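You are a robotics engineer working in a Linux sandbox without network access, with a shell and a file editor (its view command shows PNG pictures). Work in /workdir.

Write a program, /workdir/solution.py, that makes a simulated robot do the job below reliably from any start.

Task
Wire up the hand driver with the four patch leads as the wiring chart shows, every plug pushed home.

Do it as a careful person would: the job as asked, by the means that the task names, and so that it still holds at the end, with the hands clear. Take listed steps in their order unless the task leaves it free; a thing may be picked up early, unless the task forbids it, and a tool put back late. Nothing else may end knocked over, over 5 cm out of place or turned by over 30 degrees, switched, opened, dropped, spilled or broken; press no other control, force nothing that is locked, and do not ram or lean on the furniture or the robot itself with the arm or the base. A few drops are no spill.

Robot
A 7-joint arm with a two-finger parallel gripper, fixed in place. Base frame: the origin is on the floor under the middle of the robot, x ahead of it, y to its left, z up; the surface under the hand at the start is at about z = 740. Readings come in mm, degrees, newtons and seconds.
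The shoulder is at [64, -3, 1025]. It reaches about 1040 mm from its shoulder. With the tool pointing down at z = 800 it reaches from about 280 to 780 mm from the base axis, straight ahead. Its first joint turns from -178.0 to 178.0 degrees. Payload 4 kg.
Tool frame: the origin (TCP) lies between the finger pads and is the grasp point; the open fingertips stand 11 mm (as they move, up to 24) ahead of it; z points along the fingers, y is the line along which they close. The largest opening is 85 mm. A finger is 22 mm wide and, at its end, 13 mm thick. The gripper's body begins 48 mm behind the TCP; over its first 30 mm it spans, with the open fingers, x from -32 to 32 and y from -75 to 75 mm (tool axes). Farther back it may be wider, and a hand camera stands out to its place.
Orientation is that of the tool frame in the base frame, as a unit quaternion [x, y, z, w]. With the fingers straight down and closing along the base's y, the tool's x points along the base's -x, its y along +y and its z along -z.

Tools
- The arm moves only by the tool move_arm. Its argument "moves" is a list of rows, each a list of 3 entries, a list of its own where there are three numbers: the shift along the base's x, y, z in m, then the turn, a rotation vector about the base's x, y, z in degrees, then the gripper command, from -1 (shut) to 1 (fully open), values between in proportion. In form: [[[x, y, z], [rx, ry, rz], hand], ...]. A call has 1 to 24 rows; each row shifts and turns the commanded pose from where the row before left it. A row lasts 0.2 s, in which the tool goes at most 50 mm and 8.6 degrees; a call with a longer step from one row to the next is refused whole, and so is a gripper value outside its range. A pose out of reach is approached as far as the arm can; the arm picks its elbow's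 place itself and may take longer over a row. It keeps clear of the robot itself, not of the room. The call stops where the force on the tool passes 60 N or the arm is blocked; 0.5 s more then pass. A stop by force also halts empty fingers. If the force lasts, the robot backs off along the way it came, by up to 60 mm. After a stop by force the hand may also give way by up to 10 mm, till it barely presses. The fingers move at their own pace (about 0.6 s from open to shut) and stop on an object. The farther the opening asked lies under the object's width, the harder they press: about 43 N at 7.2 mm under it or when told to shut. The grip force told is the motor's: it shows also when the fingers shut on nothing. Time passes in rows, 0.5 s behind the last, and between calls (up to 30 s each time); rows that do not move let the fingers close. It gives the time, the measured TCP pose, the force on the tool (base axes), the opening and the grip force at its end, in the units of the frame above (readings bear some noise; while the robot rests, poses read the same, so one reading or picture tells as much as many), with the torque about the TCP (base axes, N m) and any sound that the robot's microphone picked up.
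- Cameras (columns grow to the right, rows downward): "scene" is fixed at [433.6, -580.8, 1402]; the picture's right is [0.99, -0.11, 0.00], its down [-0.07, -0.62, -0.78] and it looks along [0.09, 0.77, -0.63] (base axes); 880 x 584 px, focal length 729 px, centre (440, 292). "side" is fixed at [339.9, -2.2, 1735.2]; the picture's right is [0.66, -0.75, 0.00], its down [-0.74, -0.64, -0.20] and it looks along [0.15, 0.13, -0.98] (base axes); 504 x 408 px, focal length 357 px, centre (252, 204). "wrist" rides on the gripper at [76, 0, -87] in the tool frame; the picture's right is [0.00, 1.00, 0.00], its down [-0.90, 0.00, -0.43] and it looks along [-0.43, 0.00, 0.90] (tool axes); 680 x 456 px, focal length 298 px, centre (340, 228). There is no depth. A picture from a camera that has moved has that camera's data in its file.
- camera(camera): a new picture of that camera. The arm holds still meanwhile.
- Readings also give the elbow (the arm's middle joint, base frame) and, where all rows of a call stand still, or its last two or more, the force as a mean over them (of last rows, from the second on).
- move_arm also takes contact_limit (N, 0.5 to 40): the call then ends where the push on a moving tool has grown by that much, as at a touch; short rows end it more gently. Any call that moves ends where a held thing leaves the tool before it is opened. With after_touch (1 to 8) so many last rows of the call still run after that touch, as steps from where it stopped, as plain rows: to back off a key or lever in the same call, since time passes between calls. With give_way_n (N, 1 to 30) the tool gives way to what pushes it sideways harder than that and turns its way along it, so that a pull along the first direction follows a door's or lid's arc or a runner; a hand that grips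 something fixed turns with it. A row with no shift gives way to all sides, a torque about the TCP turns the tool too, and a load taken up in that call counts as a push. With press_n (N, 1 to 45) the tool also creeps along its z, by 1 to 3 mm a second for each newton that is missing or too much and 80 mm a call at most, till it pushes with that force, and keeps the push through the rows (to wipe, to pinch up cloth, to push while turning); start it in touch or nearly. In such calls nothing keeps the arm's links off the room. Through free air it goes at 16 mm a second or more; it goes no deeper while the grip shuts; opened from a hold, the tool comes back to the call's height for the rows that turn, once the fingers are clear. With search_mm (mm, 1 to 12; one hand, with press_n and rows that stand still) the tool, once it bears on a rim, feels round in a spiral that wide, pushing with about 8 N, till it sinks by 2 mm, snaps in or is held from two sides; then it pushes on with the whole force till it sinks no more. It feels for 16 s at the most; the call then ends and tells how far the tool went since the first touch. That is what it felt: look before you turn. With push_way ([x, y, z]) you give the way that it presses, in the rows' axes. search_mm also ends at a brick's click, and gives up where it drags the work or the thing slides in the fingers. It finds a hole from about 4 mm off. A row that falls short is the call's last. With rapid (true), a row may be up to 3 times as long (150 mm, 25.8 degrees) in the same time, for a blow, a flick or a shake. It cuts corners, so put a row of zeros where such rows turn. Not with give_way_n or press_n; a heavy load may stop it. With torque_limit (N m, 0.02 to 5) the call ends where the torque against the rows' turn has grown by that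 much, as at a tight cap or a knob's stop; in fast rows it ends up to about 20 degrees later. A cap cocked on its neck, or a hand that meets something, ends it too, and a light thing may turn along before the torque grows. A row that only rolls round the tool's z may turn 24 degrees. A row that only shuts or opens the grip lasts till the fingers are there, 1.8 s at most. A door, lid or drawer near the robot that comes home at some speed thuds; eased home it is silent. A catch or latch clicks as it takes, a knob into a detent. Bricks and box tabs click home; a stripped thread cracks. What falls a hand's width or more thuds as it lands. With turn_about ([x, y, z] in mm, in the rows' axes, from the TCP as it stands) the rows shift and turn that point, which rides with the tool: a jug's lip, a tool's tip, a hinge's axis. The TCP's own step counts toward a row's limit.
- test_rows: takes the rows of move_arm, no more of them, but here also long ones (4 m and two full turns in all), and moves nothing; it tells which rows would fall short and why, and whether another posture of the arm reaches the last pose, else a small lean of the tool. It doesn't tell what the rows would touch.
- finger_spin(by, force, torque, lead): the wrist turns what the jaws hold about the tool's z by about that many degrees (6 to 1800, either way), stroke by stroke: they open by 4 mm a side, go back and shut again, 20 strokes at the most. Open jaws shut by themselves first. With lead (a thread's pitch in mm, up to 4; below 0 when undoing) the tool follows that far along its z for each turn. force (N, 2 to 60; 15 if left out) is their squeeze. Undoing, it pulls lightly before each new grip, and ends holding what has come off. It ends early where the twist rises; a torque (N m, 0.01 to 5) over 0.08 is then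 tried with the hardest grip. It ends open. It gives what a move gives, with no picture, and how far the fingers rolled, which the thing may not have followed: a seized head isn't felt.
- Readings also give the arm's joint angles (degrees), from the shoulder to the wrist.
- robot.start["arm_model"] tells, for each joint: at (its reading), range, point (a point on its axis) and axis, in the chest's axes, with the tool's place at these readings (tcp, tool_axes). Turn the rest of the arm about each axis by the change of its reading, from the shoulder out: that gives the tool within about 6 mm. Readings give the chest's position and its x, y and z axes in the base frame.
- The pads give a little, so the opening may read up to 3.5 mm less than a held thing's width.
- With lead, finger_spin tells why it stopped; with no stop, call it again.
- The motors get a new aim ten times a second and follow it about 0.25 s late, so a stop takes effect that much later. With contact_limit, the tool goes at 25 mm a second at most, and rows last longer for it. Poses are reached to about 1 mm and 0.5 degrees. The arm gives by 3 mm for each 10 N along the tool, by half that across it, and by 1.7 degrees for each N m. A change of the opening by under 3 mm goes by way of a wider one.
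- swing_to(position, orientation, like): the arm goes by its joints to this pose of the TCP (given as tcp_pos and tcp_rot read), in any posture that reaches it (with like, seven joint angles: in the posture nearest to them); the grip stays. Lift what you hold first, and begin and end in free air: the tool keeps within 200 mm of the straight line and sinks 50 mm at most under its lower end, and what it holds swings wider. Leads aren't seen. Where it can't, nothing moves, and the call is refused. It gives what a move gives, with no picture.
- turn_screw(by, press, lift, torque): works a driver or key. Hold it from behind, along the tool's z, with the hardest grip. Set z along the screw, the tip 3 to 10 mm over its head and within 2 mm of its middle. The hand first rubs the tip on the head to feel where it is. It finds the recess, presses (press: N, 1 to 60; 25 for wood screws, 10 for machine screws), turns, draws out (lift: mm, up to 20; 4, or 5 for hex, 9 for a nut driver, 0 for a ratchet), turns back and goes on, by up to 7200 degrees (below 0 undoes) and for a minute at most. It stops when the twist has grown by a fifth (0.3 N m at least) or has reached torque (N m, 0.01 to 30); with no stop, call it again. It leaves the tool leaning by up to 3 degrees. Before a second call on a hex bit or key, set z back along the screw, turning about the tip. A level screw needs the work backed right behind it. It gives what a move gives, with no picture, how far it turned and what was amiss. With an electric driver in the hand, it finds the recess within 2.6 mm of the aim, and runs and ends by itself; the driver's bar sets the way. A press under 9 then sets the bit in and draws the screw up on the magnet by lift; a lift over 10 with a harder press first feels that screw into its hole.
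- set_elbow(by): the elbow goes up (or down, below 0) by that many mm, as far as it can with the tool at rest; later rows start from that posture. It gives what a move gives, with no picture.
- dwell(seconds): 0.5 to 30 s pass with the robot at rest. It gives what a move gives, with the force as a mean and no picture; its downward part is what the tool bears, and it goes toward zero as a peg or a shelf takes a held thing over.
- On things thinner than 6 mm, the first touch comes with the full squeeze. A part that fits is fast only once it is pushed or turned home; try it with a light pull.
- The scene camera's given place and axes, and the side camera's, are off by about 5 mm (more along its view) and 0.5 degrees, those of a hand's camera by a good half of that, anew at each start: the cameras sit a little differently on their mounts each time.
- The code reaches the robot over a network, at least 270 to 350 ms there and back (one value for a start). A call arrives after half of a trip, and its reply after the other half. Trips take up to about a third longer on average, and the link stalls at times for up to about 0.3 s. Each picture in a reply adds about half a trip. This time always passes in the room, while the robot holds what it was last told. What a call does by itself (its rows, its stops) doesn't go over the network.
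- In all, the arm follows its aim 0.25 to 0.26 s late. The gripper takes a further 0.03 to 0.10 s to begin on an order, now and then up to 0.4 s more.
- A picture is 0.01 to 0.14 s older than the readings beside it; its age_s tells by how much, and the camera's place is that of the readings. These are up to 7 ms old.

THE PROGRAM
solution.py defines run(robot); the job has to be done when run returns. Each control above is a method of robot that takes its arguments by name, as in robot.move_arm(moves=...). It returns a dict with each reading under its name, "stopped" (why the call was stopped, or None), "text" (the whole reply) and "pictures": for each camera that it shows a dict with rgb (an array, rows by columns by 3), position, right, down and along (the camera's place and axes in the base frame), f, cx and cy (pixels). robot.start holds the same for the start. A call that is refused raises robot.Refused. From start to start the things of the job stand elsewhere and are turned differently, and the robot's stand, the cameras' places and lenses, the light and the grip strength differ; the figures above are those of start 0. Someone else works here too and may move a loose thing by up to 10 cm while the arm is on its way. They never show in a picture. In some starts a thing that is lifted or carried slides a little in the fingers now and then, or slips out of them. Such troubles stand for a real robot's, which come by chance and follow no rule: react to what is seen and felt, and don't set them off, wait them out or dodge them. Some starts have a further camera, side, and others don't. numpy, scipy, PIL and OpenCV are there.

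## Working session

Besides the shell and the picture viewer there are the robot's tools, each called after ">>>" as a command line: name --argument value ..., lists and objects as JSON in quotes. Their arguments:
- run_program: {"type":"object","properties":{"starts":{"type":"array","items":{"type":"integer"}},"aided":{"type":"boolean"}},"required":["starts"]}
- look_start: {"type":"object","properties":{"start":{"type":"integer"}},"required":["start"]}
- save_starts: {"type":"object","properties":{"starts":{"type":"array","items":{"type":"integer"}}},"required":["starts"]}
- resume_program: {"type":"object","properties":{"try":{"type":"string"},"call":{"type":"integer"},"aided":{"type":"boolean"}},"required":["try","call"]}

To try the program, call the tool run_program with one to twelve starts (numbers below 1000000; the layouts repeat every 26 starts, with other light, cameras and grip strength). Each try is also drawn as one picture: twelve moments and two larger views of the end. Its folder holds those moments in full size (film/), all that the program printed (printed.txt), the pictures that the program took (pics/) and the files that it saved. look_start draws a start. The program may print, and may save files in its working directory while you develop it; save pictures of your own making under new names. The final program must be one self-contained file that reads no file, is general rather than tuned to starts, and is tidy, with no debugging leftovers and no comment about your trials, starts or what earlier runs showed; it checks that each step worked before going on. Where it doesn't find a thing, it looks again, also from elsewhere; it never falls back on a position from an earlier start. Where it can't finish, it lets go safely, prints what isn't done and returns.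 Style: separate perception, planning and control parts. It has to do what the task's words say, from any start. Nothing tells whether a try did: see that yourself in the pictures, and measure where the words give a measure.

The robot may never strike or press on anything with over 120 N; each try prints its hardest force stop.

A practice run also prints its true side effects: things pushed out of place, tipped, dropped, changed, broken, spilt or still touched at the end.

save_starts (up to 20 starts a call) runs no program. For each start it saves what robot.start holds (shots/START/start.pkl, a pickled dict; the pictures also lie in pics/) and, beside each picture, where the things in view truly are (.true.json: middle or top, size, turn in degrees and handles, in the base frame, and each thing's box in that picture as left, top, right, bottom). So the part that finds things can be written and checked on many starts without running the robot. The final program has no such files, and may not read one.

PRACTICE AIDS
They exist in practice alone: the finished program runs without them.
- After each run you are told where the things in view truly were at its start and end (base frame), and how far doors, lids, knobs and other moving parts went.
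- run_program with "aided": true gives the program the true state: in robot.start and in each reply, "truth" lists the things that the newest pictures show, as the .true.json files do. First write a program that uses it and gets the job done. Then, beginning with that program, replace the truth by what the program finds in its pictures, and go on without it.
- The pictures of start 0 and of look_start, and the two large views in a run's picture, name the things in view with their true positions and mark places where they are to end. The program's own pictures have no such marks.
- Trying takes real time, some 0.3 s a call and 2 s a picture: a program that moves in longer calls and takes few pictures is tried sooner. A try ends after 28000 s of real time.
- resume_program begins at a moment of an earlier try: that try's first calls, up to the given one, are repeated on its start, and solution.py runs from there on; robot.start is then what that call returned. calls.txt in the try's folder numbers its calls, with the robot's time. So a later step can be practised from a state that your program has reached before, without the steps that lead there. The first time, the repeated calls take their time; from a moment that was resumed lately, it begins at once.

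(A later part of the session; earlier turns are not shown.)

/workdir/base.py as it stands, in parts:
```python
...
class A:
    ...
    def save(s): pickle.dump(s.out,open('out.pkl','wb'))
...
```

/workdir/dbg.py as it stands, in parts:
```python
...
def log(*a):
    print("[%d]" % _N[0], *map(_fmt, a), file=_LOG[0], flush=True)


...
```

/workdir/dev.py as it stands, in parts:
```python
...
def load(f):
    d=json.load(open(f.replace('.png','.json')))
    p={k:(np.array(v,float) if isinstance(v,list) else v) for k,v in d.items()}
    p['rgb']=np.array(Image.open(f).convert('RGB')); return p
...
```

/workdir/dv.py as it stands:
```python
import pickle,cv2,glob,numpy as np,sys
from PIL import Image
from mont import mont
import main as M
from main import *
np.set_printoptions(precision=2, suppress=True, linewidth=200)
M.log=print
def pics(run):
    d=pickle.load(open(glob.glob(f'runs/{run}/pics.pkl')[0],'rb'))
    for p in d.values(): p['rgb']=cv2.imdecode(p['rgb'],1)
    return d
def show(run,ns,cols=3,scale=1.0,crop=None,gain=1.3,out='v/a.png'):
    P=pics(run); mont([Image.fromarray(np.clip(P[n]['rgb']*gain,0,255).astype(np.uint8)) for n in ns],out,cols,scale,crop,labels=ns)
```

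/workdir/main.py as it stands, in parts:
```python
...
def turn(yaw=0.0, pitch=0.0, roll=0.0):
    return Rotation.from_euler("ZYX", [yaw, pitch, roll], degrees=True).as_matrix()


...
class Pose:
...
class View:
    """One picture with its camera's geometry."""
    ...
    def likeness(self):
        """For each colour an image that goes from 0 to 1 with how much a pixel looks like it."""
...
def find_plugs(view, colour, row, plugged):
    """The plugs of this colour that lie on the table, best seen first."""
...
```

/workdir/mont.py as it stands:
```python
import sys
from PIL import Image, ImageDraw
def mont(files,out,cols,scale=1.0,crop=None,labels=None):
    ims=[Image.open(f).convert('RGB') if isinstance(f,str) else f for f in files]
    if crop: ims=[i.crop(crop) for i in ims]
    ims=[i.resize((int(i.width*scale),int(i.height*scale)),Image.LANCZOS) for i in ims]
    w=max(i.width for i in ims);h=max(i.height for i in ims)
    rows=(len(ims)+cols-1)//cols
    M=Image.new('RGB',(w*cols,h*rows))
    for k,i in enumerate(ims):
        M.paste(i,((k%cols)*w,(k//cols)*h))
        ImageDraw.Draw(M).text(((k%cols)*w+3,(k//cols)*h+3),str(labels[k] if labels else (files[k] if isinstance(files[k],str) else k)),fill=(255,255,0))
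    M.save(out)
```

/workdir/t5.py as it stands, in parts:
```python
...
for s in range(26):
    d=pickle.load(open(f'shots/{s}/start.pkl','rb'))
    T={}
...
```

View /workdir/v/a.png

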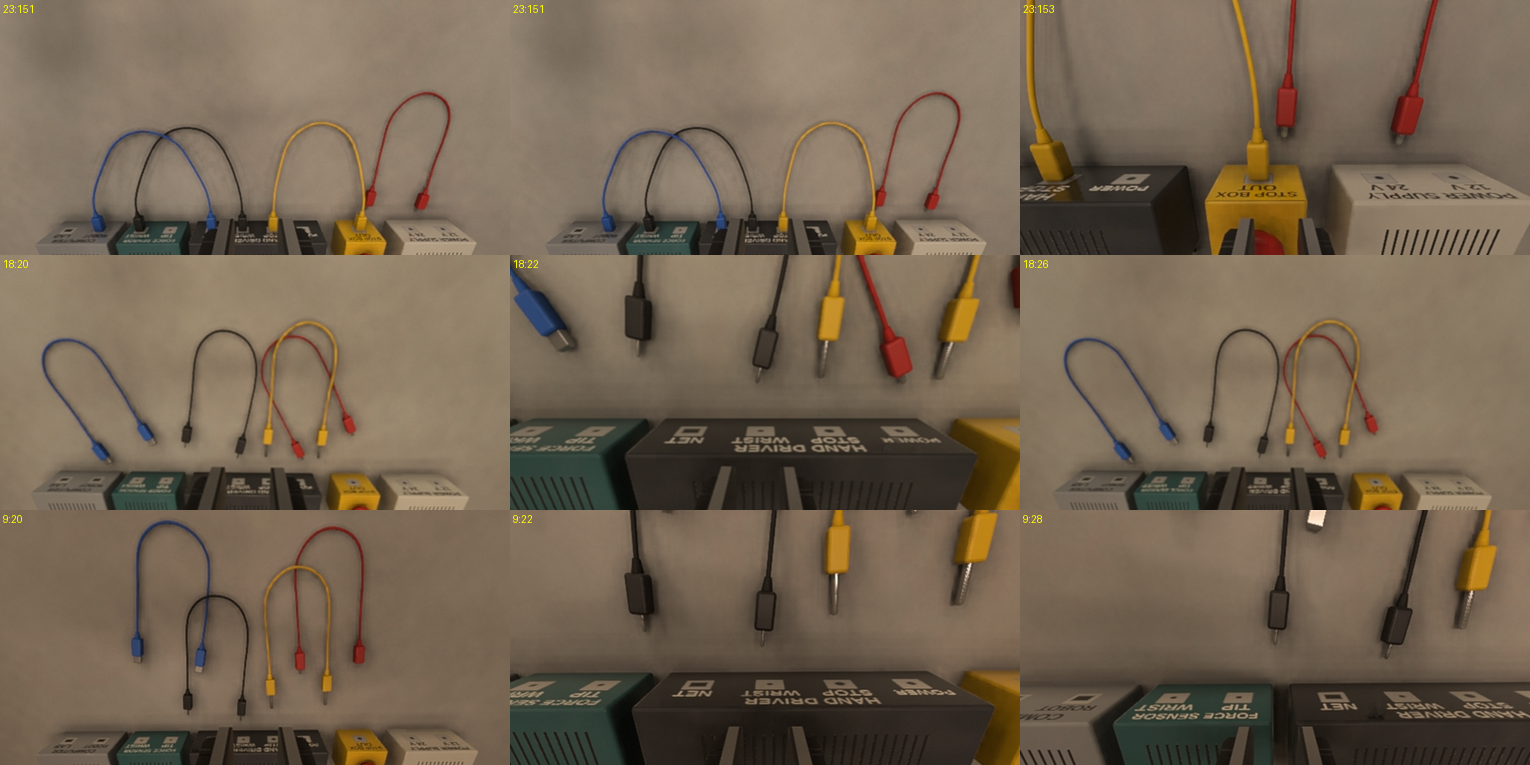

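```bash
cd /workdir && cat >> dv.py <<'E'
import re
f=lambda t:np.array(t.split(),float)
def setup(run):
    txt=open(f'runs/{run}/log.txt').read()
    m=re.findall(r'survey \d+ \d+ <\[(.*?)\] \[(.*?)\]> \[(.*?)\]',txt)[-1]
    return pics(run),txt,Pose(f(m[0]),turn(f(m[1])[0])),f(m[2])
E
python - <<'E'
from dv import *
ims=[]
for r,n in (('008_start18',22),('008_start9',22)):
    P,txt,row,mount=setup(r); v=View(P[n],mount)
    ims.append(Image.fromarray(v.rgb[40:190,140:440])); ims.append(Image.fromarray((v.likeness['black']*255).astype(np.uint8)[40:190,140:440]).convert('RGB'))
    print(r,[p.at for p in find_plugs(v,'black',row,[])])
mont(ims,'v/b.png',4,1.3,None)
P,txt,row,mount=setup('008_start5')
ns=[int(m[1]) for m in re.finditer(r'\[(\d+)\] lying',txt)]
print(ns)
show('008_start5',[ns[i] for i in (0,1,2,3,4,5,6,7,8,9,10,11,12,13,15,18,19,22,25,-1)],cols=4,scale=1.0,crop=(150,40,540,270))
a=Image.open('v/a.png');b=Image.open('v/b.png');c=Image.new('RGB',(max(a.width,b.width),a.height+b.height));c.paste(b,(0,0));c.paste(a,(0,b.height));c.save('v/a.png')
E
```

```text
008_start18 [array([541.83,  26.56, 748.5 ])]
008_start9 [array([558.02, -30.28, 747.8 ])]
[20, 40, 57, 77, 89, 110, 122, 142, 164, 178, 189, 201, 214, 225, 237, 248, 260, 266, 272, 283, 303, 313, 319, 325, 335, 341, 347, 353, 359, 365, 371, 377, 383, 389, 399, 405, 411, 417, 427, 433, 443, 449, 455, 461, 470]
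```

View /workdir/v/a.png

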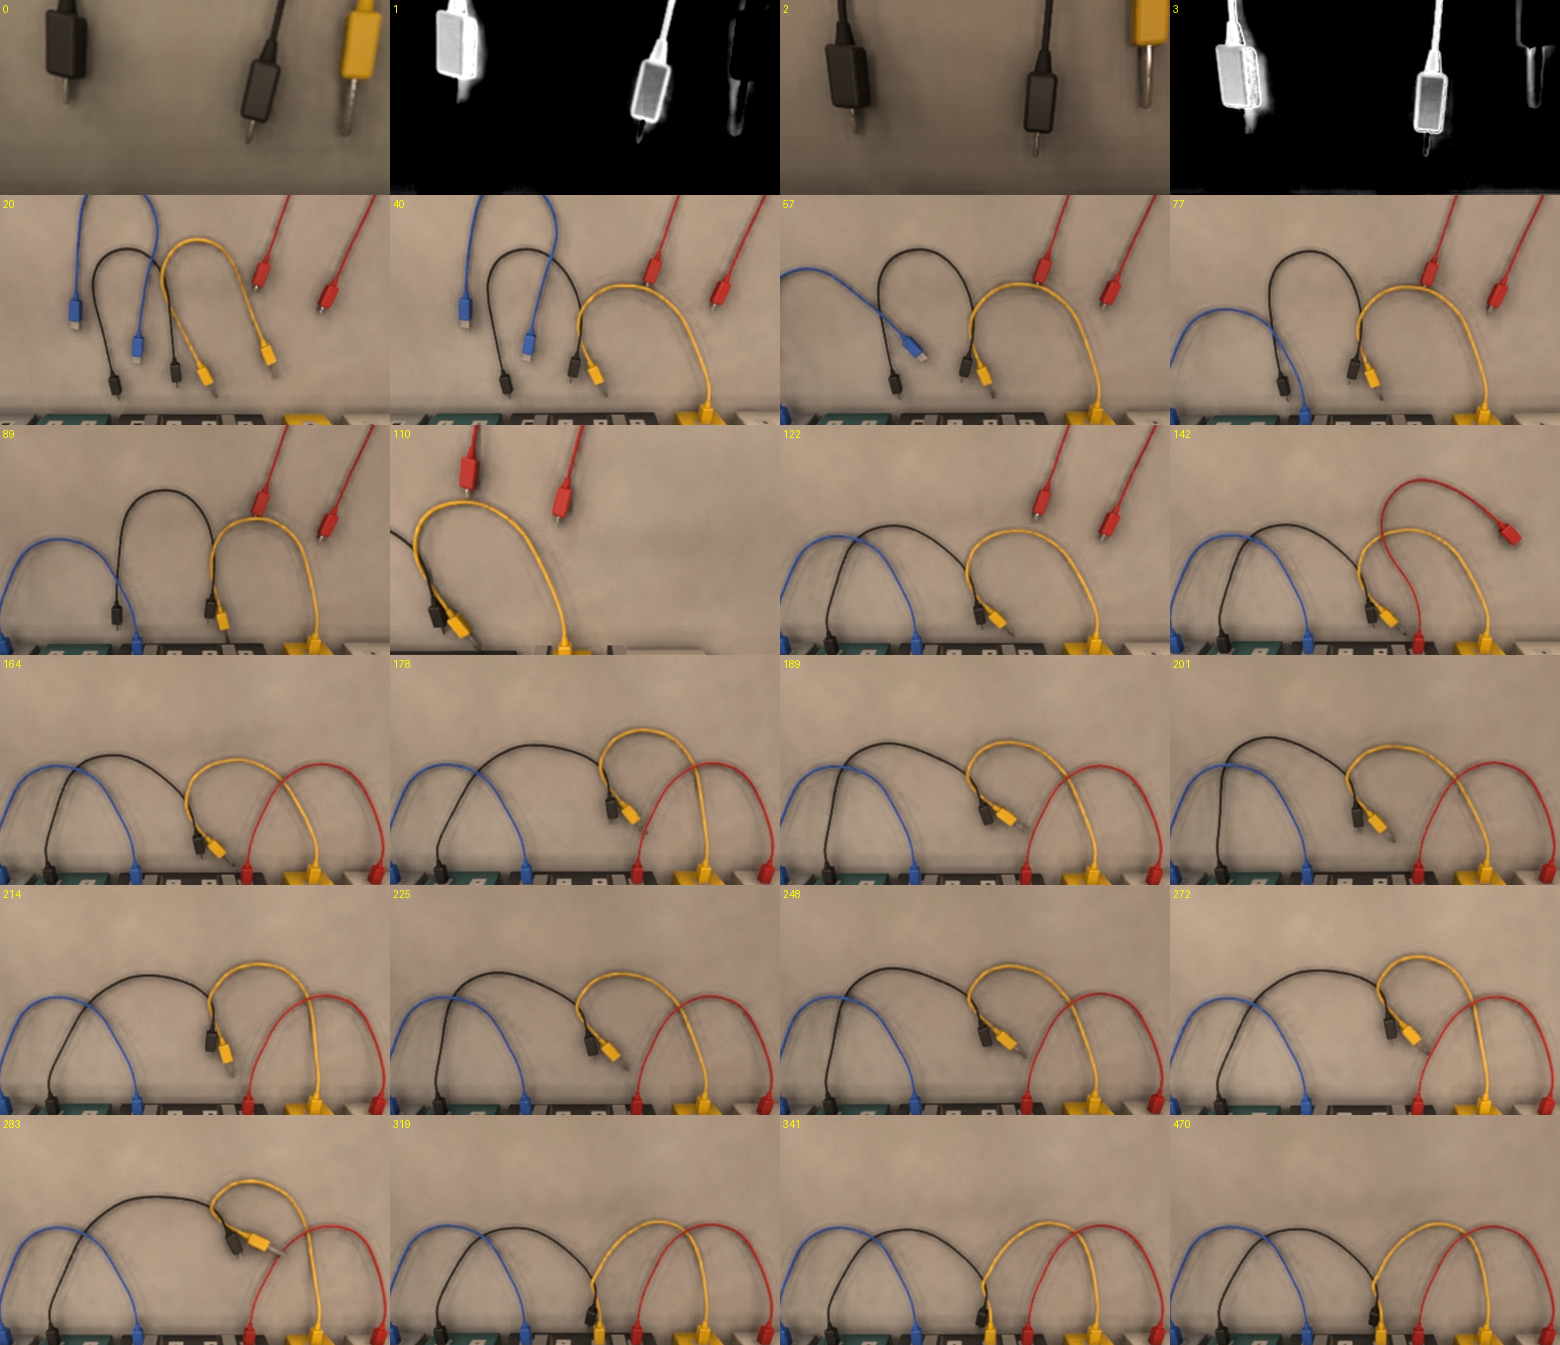

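```bash
cd /workdir && for s in 13 12 23; do echo == $s; grep -B1 "swing.*-160" runs/008_start$s/trace.txt | head -2 | sed 's/{.*}//' | cut -c1-130; done; python - <<'E'
from dv import *
import json
for s in (21,3,13,1,12,15,18,4,9,2,23,5):
    txt=open(f'runs/008_start{s}/log.txt').read()
    l=re.search(r'lying .*',txt)[0]
    seen=[(m[1],f(m[2]),f(m[3])[0]) for m in re.finditer(r'\((\w+), <\[(.*?)\] \[(.*?)\]>',l)]
    t=json.load(open(glob.glob(f'shots/{s}/pics/*scene.true.json')[0])); t=t if isinstance(t,list) else t.get('things',t)
    e=[]
    for c,p,y in seen:
        q=p+turn(y)[:,0]*{'red':0,'yellow':10,'black':2,'blue':1.5}[c]
        e.append(min([np.hypot(*(np.array(i['centre'])-q)[:2]) for i in t if i['name']==c+' plug'],default=-1))
    st=pickle.load(open(f'shots/{s}/start.pkl','rb'))
    print(s,l[:8],np.round(e).astype(int),'side' in st['pictures'],re.search(r'\{.*\}|set\(\)',re.search(r'plan .*',txt)[0])[0].replace("'",""))
E
```

```text
== 13
26 swing_to 0  [437.2, 148.7, 1084.1] F [-0.8, 0.0, -0.3] 23.2 [-12, 18, -47, 84, 13, 83, 146]  
27 swing_to 0  [437.8, 149.5, 1083.8] F [0.5, -0.7, -0.2] 23.2 [-14, 19, -51, 84, -165, -83, -36]  
== 12
25 move_arm 9  [488.4, 244.5, 1086.3] F [0.2, 0.1, 0.2] 23.5 [11, 28, -34, 66, 16, 89, 138]  
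26 swing_to 0  [488.7, 244.1, 1085.9] F [1.0, -0.3, 0.2] 23.5 [4, 32, -48, 66, -156, -91, -47]  
== 23
26 swing_to 0  [392.6, 243.9, 1085.8] F [-0.2, 0.1, 0.2] 23.0 [0, 21, -52, 82, 16, 85, 128]  
27 swing_to 0  [392.7, 243.9, 1085.8] F [0.0, 0.0, 0.6] 23.0 [1, 20, -51, 82, -164, -85, -52]  
21 lying 1  [2 1 2 1 2 1 2 3] True {(yellow, black)}
3 lying 1  [0 1 2 1 0 1 1 1] True {(red, black), (yellow, black), (red, yellow)}
13 lying 1  [1 2 1 1 2 2 2 2] True set()
1 lying 1  [1 0 1 0 1 1 2 1] True set()
12 lying 1  [2 1 2 2 2 2 2 3] True {(red, yellow)}
15 lying 1  [0 0 0 0 0 0 1 1] True {(black, blue)}
18 lying 1  [2 2 0 1 1 2 1 2] True {(yellow, red)}
4 lying 1  [1 1 1 1 0 1 1 1] True {(black, blue), (red, yellow)}
9 lying 1  [2 2 2 2 2 2 3 2] True {(black, blue), (yellow, red)}
2 lying 1  [2 2 1 1 2 0 0 1] True {(red, yellow)}
23 lying 1  [0 1 1 1 1 1 0 1] True set()
5 lying 1  [1 1 0 1 0 0 0 1] True {(black, yellow), (yellow, black), (blue, black)}
```

```bash
cd /workdir && ls && wc -l main.py dbg.py && sed -n 1,420p main.py
```

```text
base.py
dbg.py
dev.py
dv.py
kin.py
main.py
main_v2.py
mont.py
pics
runs
sh.py
shots
solution.py
start0
t1.py
t10.py
t11.py
t2.py
t3.py
t4.py
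t5.py
t6.py
t7.py
t8.py
t9.py
v
 1257 main.py
   51 dbg.py
 1308 total
"""Wire up the hand driver with four patch leads.

Units are mm, degrees and newtons, in the base frame. A plug's frame has its
origin in the middle of the plug's body and its x along the pin.
"""
from collections import Counter
from dataclasses import dataclass
from functools import cache, cached_property
from itertools import permutations, product

import cv2
import numpy as np
from scipy import ndimage, sparse
from scipy.optimize import least_squares
from scipy.sparse.csgraph import dijkstra
from scipy.spatial import cKDTree
from scipy.spatial.transform import Rotation
from scipy.special import expit

# ------------------------------------------------------------------ equipment

# The wiring chart: the two sockets that each lead joins.
CHART = {
    "red": ("power supply 24 V", "hand driver POWER"),
    "yellow": ("stop box OUT", "hand driver STOP"),
    "black": ("hand driver WRIST", "force sensor WRIST"),
    "blue": ("hand driver NET", "computer ROBOT"),
}
WANTED = {name for pair in CHART.values() for name in pair}
# The labelled sockets: place along the row of boxes (to the left) and kind of plug.
SOCKETS = {
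    "power supply 12 V": (430, "red"),
    "power supply 24 V": (370, "red"),
    "stop box OUT": (273, "yellow"),
    "hand driver POWER": (170, "red"),
    "hand driver STOP": (113, "yellow"),
    "hand driver WRIST": (57, "black"),
    "hand driver NET": (0, "blue"),
    "force sensor TIP": (-78, "black"),
    "force sensor WRIST": (-132, "black"),
    "computer ROBOT": (-207, "blue"),
    "computer LAB": (-267, "blue"),
}
HOLE_AREA = {"red": 33.0, "yellow": 43.0, "black": 15.0, "blue": 118.0}
PIN_LENGTH = {"red": 10.0, "yellow": 30.0, "black": 14.0, "blue": 13.0}
TABLE_Z = 740.0
SOCKET_HEIGHT, PLUG_AXIS_HEIGHT = 35.2, 36.7
BOX_HEIGHT, BOX_SETBACK = 77.0, 35.0
TEAL_BOX_AT, YELLOW_BOX_AT = -105.0, 273.0
BODY_HALF = np.array([15.0, 8.0, 8.0])
BODY_ROUNDING = 2.5
BOOT_LENGTH, BOOT_RADII = 10.0, (5.0, 3.0)
CABLE_LENGTH, CABLE_RADIUS, CABLE_STEP = 378.0, 2.2, 3.0
UP = np.array([0.0, 0.0, 1.0])


def turn(yaw=0.0, pitch=0.0, roll=0.0):
    return Rotation.from_euler("ZYX", [yaw, pitch, roll], degrees=True).as_matrix()


def unit(vector):
    return vector / np.linalg.norm(vector)


def wrap(angle):
    return (angle + 180.0) % 360.0 - 180.0


@dataclass
class Pose:
    at: np.ndarray
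    axes: np.ndarray

    def point(self, local):
        return np.asarray(local, float) @ self.axes.T + self.at

    def local(self, point):
        return (np.asarray(point, float) - self.at) @ self.axes

    def __matmul__(self, other):
        return Pose(self.point(other.at), self.axes @ other.axes)

    def inverse(self):
        return Pose(-self.at @ self.axes, self.axes.T)

    def shifted(self, shift):
        return Pose(self.at + shift, self.axes)

    def nudged(self, change):
        """Shift and turn about the pose's own axes."""
        return self @ Pose(change[:3], Rotation.from_rotvec(change[3:], degrees=True).as_matrix())

    @property
    def angles(self):
        return Rotation.from_matrix(self.axes).as_euler("ZYX", degrees=True)


class Trouble(Exception):
    """A step did not work."""


# ----------------------------------------------------------------- perception

FINGER_ROW = 268
CIRCLE = np.array([[np.cos(a), np.sin(a)] for a in np.linspace(0, 2 * np.pi, 24, endpoint=False)])


class View:
    """One picture with its camera's geometry."""

    def __init__(self, picture, mount=np.zeros(6)):
        self.picture = picture
        axes = np.array([picture[name] for name in ("right", "down", "along")], float).T
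        given = Pose(np.array(picture["position"], float), Rotation.from_matrix(axes).as_matrix())
        self.pose = given.nudged(mount)
        self.f = picture["f"]
        self.centre = np.array([picture["cx"], picture["cy"]])
        self.rgb = picture["rgb"]

    def project(self, points):
        local = self.pose.local(points)
        return self.centre + self.f * local[..., :2] / np.maximum(local[..., 2:], 1.0)

    def ray(self, pixel):
        flat = (np.asarray(pixel, float) - self.centre) / self.f
        return np.concatenate([flat, np.ones_like(flat[..., :1])], -1) @ self.pose.axes.T

    def at_height(self, pixel, z):
        ray = self.ray(pixel)
        return self.pose.at + ray * (z - self.pose.at[2]) / np.minimum(ray[..., 2:], -1e-3)

    def sample(self, image, points, outside=np.nan):
        pixel = (self.project(points) - 0.5).astype(np.float32)
        return cv2.remap(image, pixel[..., 0], pixel[..., 1], cv2.INTER_LINEAR, borderValue=outside)

    @cached_property
    def balanced(self):
        """The picture scaled so that the table top is a neutral 1."""
        table = np.median(self.rgb[:200:4, ::4].reshape(-1, 3), axis=0)
        return (self.rgb / np.maximum(table, 1.0)).astype(np.float32)

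    def contrast(self, colour):
        """An image that is high on a lead of this colour and low on the table."""
        weights = {"red": (-1, 0.6, 0.4), "yellow": (-0.5, -0.5, 1), "blue": (0.8, 0.2, -1), "black": (0.3, 0.5, 0.2)}
        return 1.0 - self.balanced @ np.array(weights[colour], np.float32)

    @cached_property
    def likeness(self):
        """For each colour an image that goes from 0 to 1 with how much a pixel looks like it."""
        red, green, blue = cv2.split(cv2.GaussianBlur(self.balanced, (0, 0), 0.6))
        high, low = np.maximum(np.maximum(red, green), blue), np.minimum(np.minimum(red, green), blue)
        top = high + 0.05
        light = np.minimum(cv2.morphologyEx((red + green + blue) / 3, cv2.MORPH_CLOSE, np.ones((61, 61))), 1.2)
        margins = {
            "red": ((red - green) / top - 0.4, 0.25 - (green - blue) / top),
            "yellow": ((green - blue) / top - 0.3, 2 * (green / top - 0.5), (red - 0.9 * green) / top),
            "blue": ((blue - red) / top - 0.35, (blue - green) / top - 0.2),
            "teal": ((green - red) / top - 0.25, 0.22 - abs(blue - green) / top),
            "black": (0.7 * (0.52 - high / np.maximum(light, 0.01)), 0.3 - (high - low) / top),
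        }
        return {colour: np.clip(0.5 + 3 * np.min(tests, 0), 0, 1) for colour, tests in margins.items()}

    def mask(self, colour):
        return self.likeness[colour] > 0.5

    def shows(self, points):
        """Which points are in the picture, clear of the fingers."""
        pixels = self.project(points)
        return (pixels > 1).all(-1) & (pixels < [self.rgb.shape[1] - 1, FINGER_ROW]).all(-1)


def guess_row(view):
    """A rough frame of the row of boxes (x into the sockets) from the two coloured boxes."""
    places = []
    for colour in ("teal", "yellow"):
        mask = cv2.morphologyEx(view.mask(colour).astype(np.uint8), cv2.MORPH_CLOSE, np.ones((5, 5)))
        mask = cv2.morphologyEx(mask, cv2.MORPH_OPEN, np.ones((7, 7)))
        _, _, stats, centres = cv2.connectedComponentsWithStats(mask)
        blobs = []
        for area, centre in zip(stats[1:, cv2.CC_STAT_AREA], centres[1:]):
            place = view.at_height(centre, TABLE_Z + 0.7 * BOX_HEIGHT)
            if 1500 < area * (view.pose.local(place)[2] / view.f) ** 2 < 25000:
                blobs.append(place)
        places.append(blobs)
    span = YELLOW_BOX_AT - TEAL_BOX_AT
    pairs = [(abs(np.linalg.norm(b - a) - span), a, b) for a in places[0] for b in places[1]]
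    if not pairs or min(pair[0] for pair in pairs) > 45:
        return None
    _, teal, yellow = min(pairs, key=lambda pair: pair[0])
    left = unit(yellow - teal)
    middle = Pose((teal + yellow) / 2, turn(np.degrees(np.arctan2(-left[0], left[1]))))
    origin = middle.point([-BOX_SETBACK, -(YELLOW_BOX_AT + TEAL_BOX_AT) / 2, 0])
    return Pose(np.array([origin[0], origin[1], TABLE_Z + SOCKET_HEIGHT]), middle.axes)


def centre_hole(view, grey, place, axes):
    """Centre and area of a dark hole in a plain light plate near this place, or None."""
    u, v = np.meshgrid(*[np.arange(-10, 10.01, 0.25)] * 2)
    inner = (abs(u) < 8.5) & (abs(v) < 7)
    plate = ~inner & (abs(v) < 9)
    for _ in range(3):
        patch = view.sample(grey, place + u[..., None] * axes[:, 1] + v[..., None] * axes[:, 2])
        if np.isnan(patch).any():
            return None
        light, dark = np.median(patch[plate]), np.median(patch[np.hypot(u, v) < 1.2])
        if dark > 0.6 * light:
            return None
        weight = np.clip((0.85 * light - patch) / (0.75 * light - 0.9 * dark), 0, 1) * inner
        place = place + ((weight * u).sum() * axes[:, 1] + (weight * v).sum() * axes[:, 2]) / weight.sum()
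    if patch[plate].std() > 0.12 * light:
        return None
    return place, weight.sum() / 16


def find_holes(view, row):
    """Socket holes in a picture, as (place at the sockets' height, area)."""
    grey = view.rgb.astype(np.float32).mean(2)
    smooth = cv2.GaussianBlur(grey, (0, 0), 0.7)
    spots = smooth < 0.62 * cv2.morphologyEx(smooth, cv2.MORPH_CLOSE, np.ones((21, 21)))
    _, _, stats, centres = cv2.connectedComponentsWithStats(spots.astype(np.uint8))
    holes = []
    for (_, _, width, height, area), centre in zip(stats[1:], centres[1:]):
        place = view.at_height(centre + 0.5, row.at[2])
        if area >= 5 and max(width, height) < 60 and abs(row.local(place)[0]) < 70:
            hole = centre_hole(view, grey, place, row.axes)
            if hole:
                holes.append((view.at_height(view.project(hole[0]), row.at[2]), hole[1]))
    return holes


def name_holes(holes, row):
    """The socket's name (or None) for each hole, by the pattern of spacings and hole sizes."""
    names = list(SOCKETS)
    pattern = np.array([[0, SOCKETS[name][0], 0] for name in names], float)
    places = np.array([place for place, _ in holes]).reshape(-1, 3)
    sizes = np.array([HOLE_AREA[SOCKETS[name][1]] for name in names])
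    alike = abs(np.log(np.array([area for _, area in holes])[:, None] / sizes)) < 0.45
    best_score, best = 0.0, [None] * len(holes)
    for hole, socket in zip(*np.nonzero(alike)):
        for skew in np.arange(-12, 12.1, 0.75):
            axes = turn(skew) @ row.axes
            trial = Pose(places[hole] - axes @ pattern[socket], axes)
            miss = np.linalg.norm(places[:, None] - trial.point(pattern), axis=2)
            fit = np.maximum(1 - miss / 12, 0) * alike
            if fit.max(1).sum() > best_score:
                best_score = fit.max(1).sum()
                best = [names[line.argmax()] if line.max() > 0 else None for line in fit]
    return best


def adjust_row(sightings, row):
    """Solve the row's frame, each socket's place and the camera's mounting error together.

    A sighting is (picture, socket name, pixel).
    """
    names = sorted({name for _, name, _ in sightings})
    given = [View(picture) for picture, _, _ in sightings]

    def unpack(x):
        frame = Pose(row.at + x[6:9], turn(x[9]) @ row.axes)
        offsets = x[10:].reshape(-1, 3)
        return frame, {name: frame.point(off + [0, SOCKETS[name][0], 0]) for name, off in zip(names, offsets)}

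    def errors(x):
        places = unpack(x)[1]
        mount = Pose(np.zeros(3), np.eye(3)).nudged(x[:6])
        pixels = []
        for view, (_, name, pixel) in zip(given, sightings):
            local = mount.local(view.pose.local(places[name]))
            pixels.append(view.centre + view.f * local[:2] / local[2] - pixel)
        return np.concatenate([np.ravel(pixels) / 0.15, x[:3] / 3, x[3:6] / 0.4, x[10:] / 0.3])

    x = least_squares(errors, np.zeros(10 + 3 * len(names)), x_scale="jac").x
    solved = least_squares(errors, x, x_scale="jac", loss="soft_l1", f_scale=2.0)
    frame, places = unpack(solved.x)
    return frame, places, solved.x[:6], 0.15 * np.median(abs(solved.fun[:2 * len(sightings)]))


def ring(x, radius):
    return np.column_stack([np.full(len(CIRCLE), x), radius * CIRCLE])


def plug_parts(view, plug):
    """Points, in the plug's frame, whose hulls in this picture are its body, boot and cable stub."""
    sight = unit(plug.local(view.pose.at))
    across = unit(np.cross(sight, view.pose.axes[:, 0] @ plug.axes))
    disc = BODY_ROUNDING * CIRCLE @ np.array([across, np.cross(sight, across)])
    body = ((CORNERS * (BODY_HALF - BODY_ROUNDING))[:, None] + disc).reshape(-1, 3)
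    back = -BODY_HALF[0] - BOOT_LENGTH
    boot = np.vstack([ring(-BODY_HALF[0], BOOT_RADII[0]), ring(back, BOOT_RADII[1])])
    return body, boot, np.vstack([ring(back + 1, 2.3), ring(back - 12, 3.0)])


def paint(view, points):
    """A mask of the convex hull of these points."""
    image = np.zeros(view.rgb.shape[:2], np.uint8)
    hull = cv2.convexHull(np.clip((view.project(points) - 0.5) * 8, -1e6, 1e6).astype(np.int32))
    return cv2.fillConvexPoly(image, hull, 1, shift=3).view(bool)


def silhouette(view, plug):
    body, boot, _ = plug_parts(view, plug)
    return paint(view, plug.point(body)) | paint(view, plug.point(boot))


def outline(view, plug):
    """Points of the plug's outline, in its frame, with their outward normals in the picture."""
    rims = []
    for part in plug_parts(view, plug):
        pixels = view.project(plug.point(part))
        hull = cv2.convexHull(pixels.astype(np.float32), returnPoints=False)[:, 0]
        hull = np.append(hull, hull[0])
        rims.append((part[hull], pixels[hull]))
    points, normals = [], []
    for index, (corners, pixels) in enumerate(rims[:2]):
        sides = np.diff(pixels, axis=0)
        run = np.append(0, np.cumsum(np.hypot(*sides.T)))
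        steps = np.arange(0, run[-1], 1.5)
        side = sides[np.searchsorted(run, steps, side="right") - 1]
        point = np.column_stack([np.interp(steps, run, axis) for axis in corners.T])
        seen = view.project(plug.point(point))
        normal = side[:, ::-1] * [1, -1] / np.hypot(*side.T)[:, None]
        normal *= np.sign(((seen - pixels.mean(0)) * normal).sum(1))[:, None]
        free = (seen > 3).all(1) & (seen < np.array(view.rgb.shape[1::-1]) - 3).all(1)
        for _, other in rims[:index] + rims[index + 1:]:
            polygon = other.astype(np.float32)
            free &= np.array([cv2.pointPolygonTest(polygon, tuple(p), True) < -1.2 for p in seen])
        points.append(point[free])
        normals.append(normal[free])
    return np.vstack(points), np.vstack(normals)


def find_edges(image, pixels, normals, reach):
    """Where the image falls most steeply along each normal, and by how much."""
    steps = np.arange(-reach - 1, reach + 1.01, 0.25)
    spots = pixels[:, None] + steps[:, None] * normals[:, None] - 0.5
    values = ndimage.map_coordinates(image, [spots[..., 1], spots[..., 0]], mode="nearest", prefilter=False)
    fall, steps = values[:, :-4] - values[:, 4:], steps[2:-2]
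    peak = np.clip((fall * np.exp(-0.25 * (steps / reach) ** 2)).argmax(1), 1, len(steps) - 2)
    before, top, after = (fall[np.arange(len(peak)), peak + k] for k in (-1, 0, 1))
    fine = np.clip(0.5 * (before - after) / np.minimum(before - 2 * top + after, -1e-6), -1, 1)
    return steps[peak] + 0.25 * fine, top


EDGE_INSET_PX, EDGE_INSET_MM = 0.2, 0.25
FLAT = (30, 30, 0.01, 0.01, 0.01, 30)
LOOSE = (30, 30, 3, 4, 4, 30)
ALONG = (10, 1, 0.01, 0.01, 0.01, 2)


def fit_plug(views, colour, guess, freedom, reaches=(6, 4, 2, 2), keep=None):
    """Fit the plug's outline to the pictures' edges; gives its pose and the share of edges that agree.

    freedom is how far the pose may be expected to differ from the guess, along and about its axes.
    """
    images = [view.contrast(colour) for view in views]
    change = np.zeros(6)
    for reach in reaches:
        plug, matches, count = guess.nudged(change), [], 0
        for view, image in zip(views, images):
            points, normals = outline(view, plug)
            if keep:
                points, normals = points[keep(points)], normals[keep(points)]
            if len(points) < 8:
                return guess, 0.0
            pixels = view.project(plug.point(points))
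            offset, fall = find_edges(image, pixels, normals, reach)
            clear = fall > max(0.25 * np.median(fall), 0.015)
            inset = EDGE_INSET_PX + EDGE_INSET_MM * view.f / view.pose.local(plug.at)[2]
            edges = pixels + normals * (offset + inset)[:, None]
            matches.append((view, points[clear], normals[clear], edges[clear]))
            count += len(points)

        def misses(x):
            moved = guess.nudged(x)
            return np.concatenate([((view.project(moved.point(points)) - edges) * normals).sum(1)
                                   for view, points, normals, edges in matches])

        def errors(x):
            miss, scale = misses(x), reach / 5
            return np.append(np.sign(miss) * np.sqrt(np.log1p((miss / scale) ** 2)), x / freedom)

        change = least_squares(errors, change, max_nfev=15).x
    return guess.nudged(change), np.count_nonzero(abs(misses(change)) < 0.7) / count


def table_area(view, row):
    """The part of a wrist picture that shows the table before the boxes, clear of the fingers."""
    rows, columns = np.indices(view.rgb.shape[:2])
    local = row.local(view.at_height(np.stack([columns, rows], -1) + 0.5, row.at[2] - SOCKET_HEIGHT))
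    return (local[..., 0] < -2) & (local[..., 0] > -420) & (rows < FINGER_ROW)


def in_picture(view, plug):
    ends = view.project(plug.point([[-32, 0, 0], [22, 0, 0]]))
    return (ends > 2).all() and (ends < np.array(view.rgb.shape[1::-1]) - 2).all()


def find_plugs(view, colour, row, plugged):
    """The plugs of this colour that lie on the table, best seen first."""
    whole = view.mask(colour)
    mask = whole & table_area(view, row)
    for plug in plugged:
        mask &= ~ndimage.binary_dilation(silhouette(view, plug), iterations=2)
    height = row.at[2] - SOCKET_HEIGHT + BODY_HALF[2]
    found = []
    for _ in range(6):
        depth = cv2.GaussianBlur(cv2.distanceTransform(mask.astype(np.uint8), cv2.DIST_L2, 5), (0, 0), 1.5)
        seed = np.array(np.unravel_index(depth.argmax(), depth.shape)[::-1])
        place = view.at_height(seed + 0.5, height)
        scale = view.pose.local(place)[2] / view.f
        if depth.max() * scale < 4.5:
            break
        near = np.zeros(mask.shape, np.uint8)
        cv2.circle(near, tuple(map(int, seed)), int(20 / scale), 1, -1)
        core = (depth > 0.6 * depth.max()) & near.view(bool)
        place = view.at_height(np.argwhere(core).mean(0)[::-1] + 0.5, height)
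        trials = [Pose(place, turn(yaw)) for yaw in range(-180, 180, 12)]
        plug = max(trials, key=lambda trial: plug_likeness(view, whole, trial))
```

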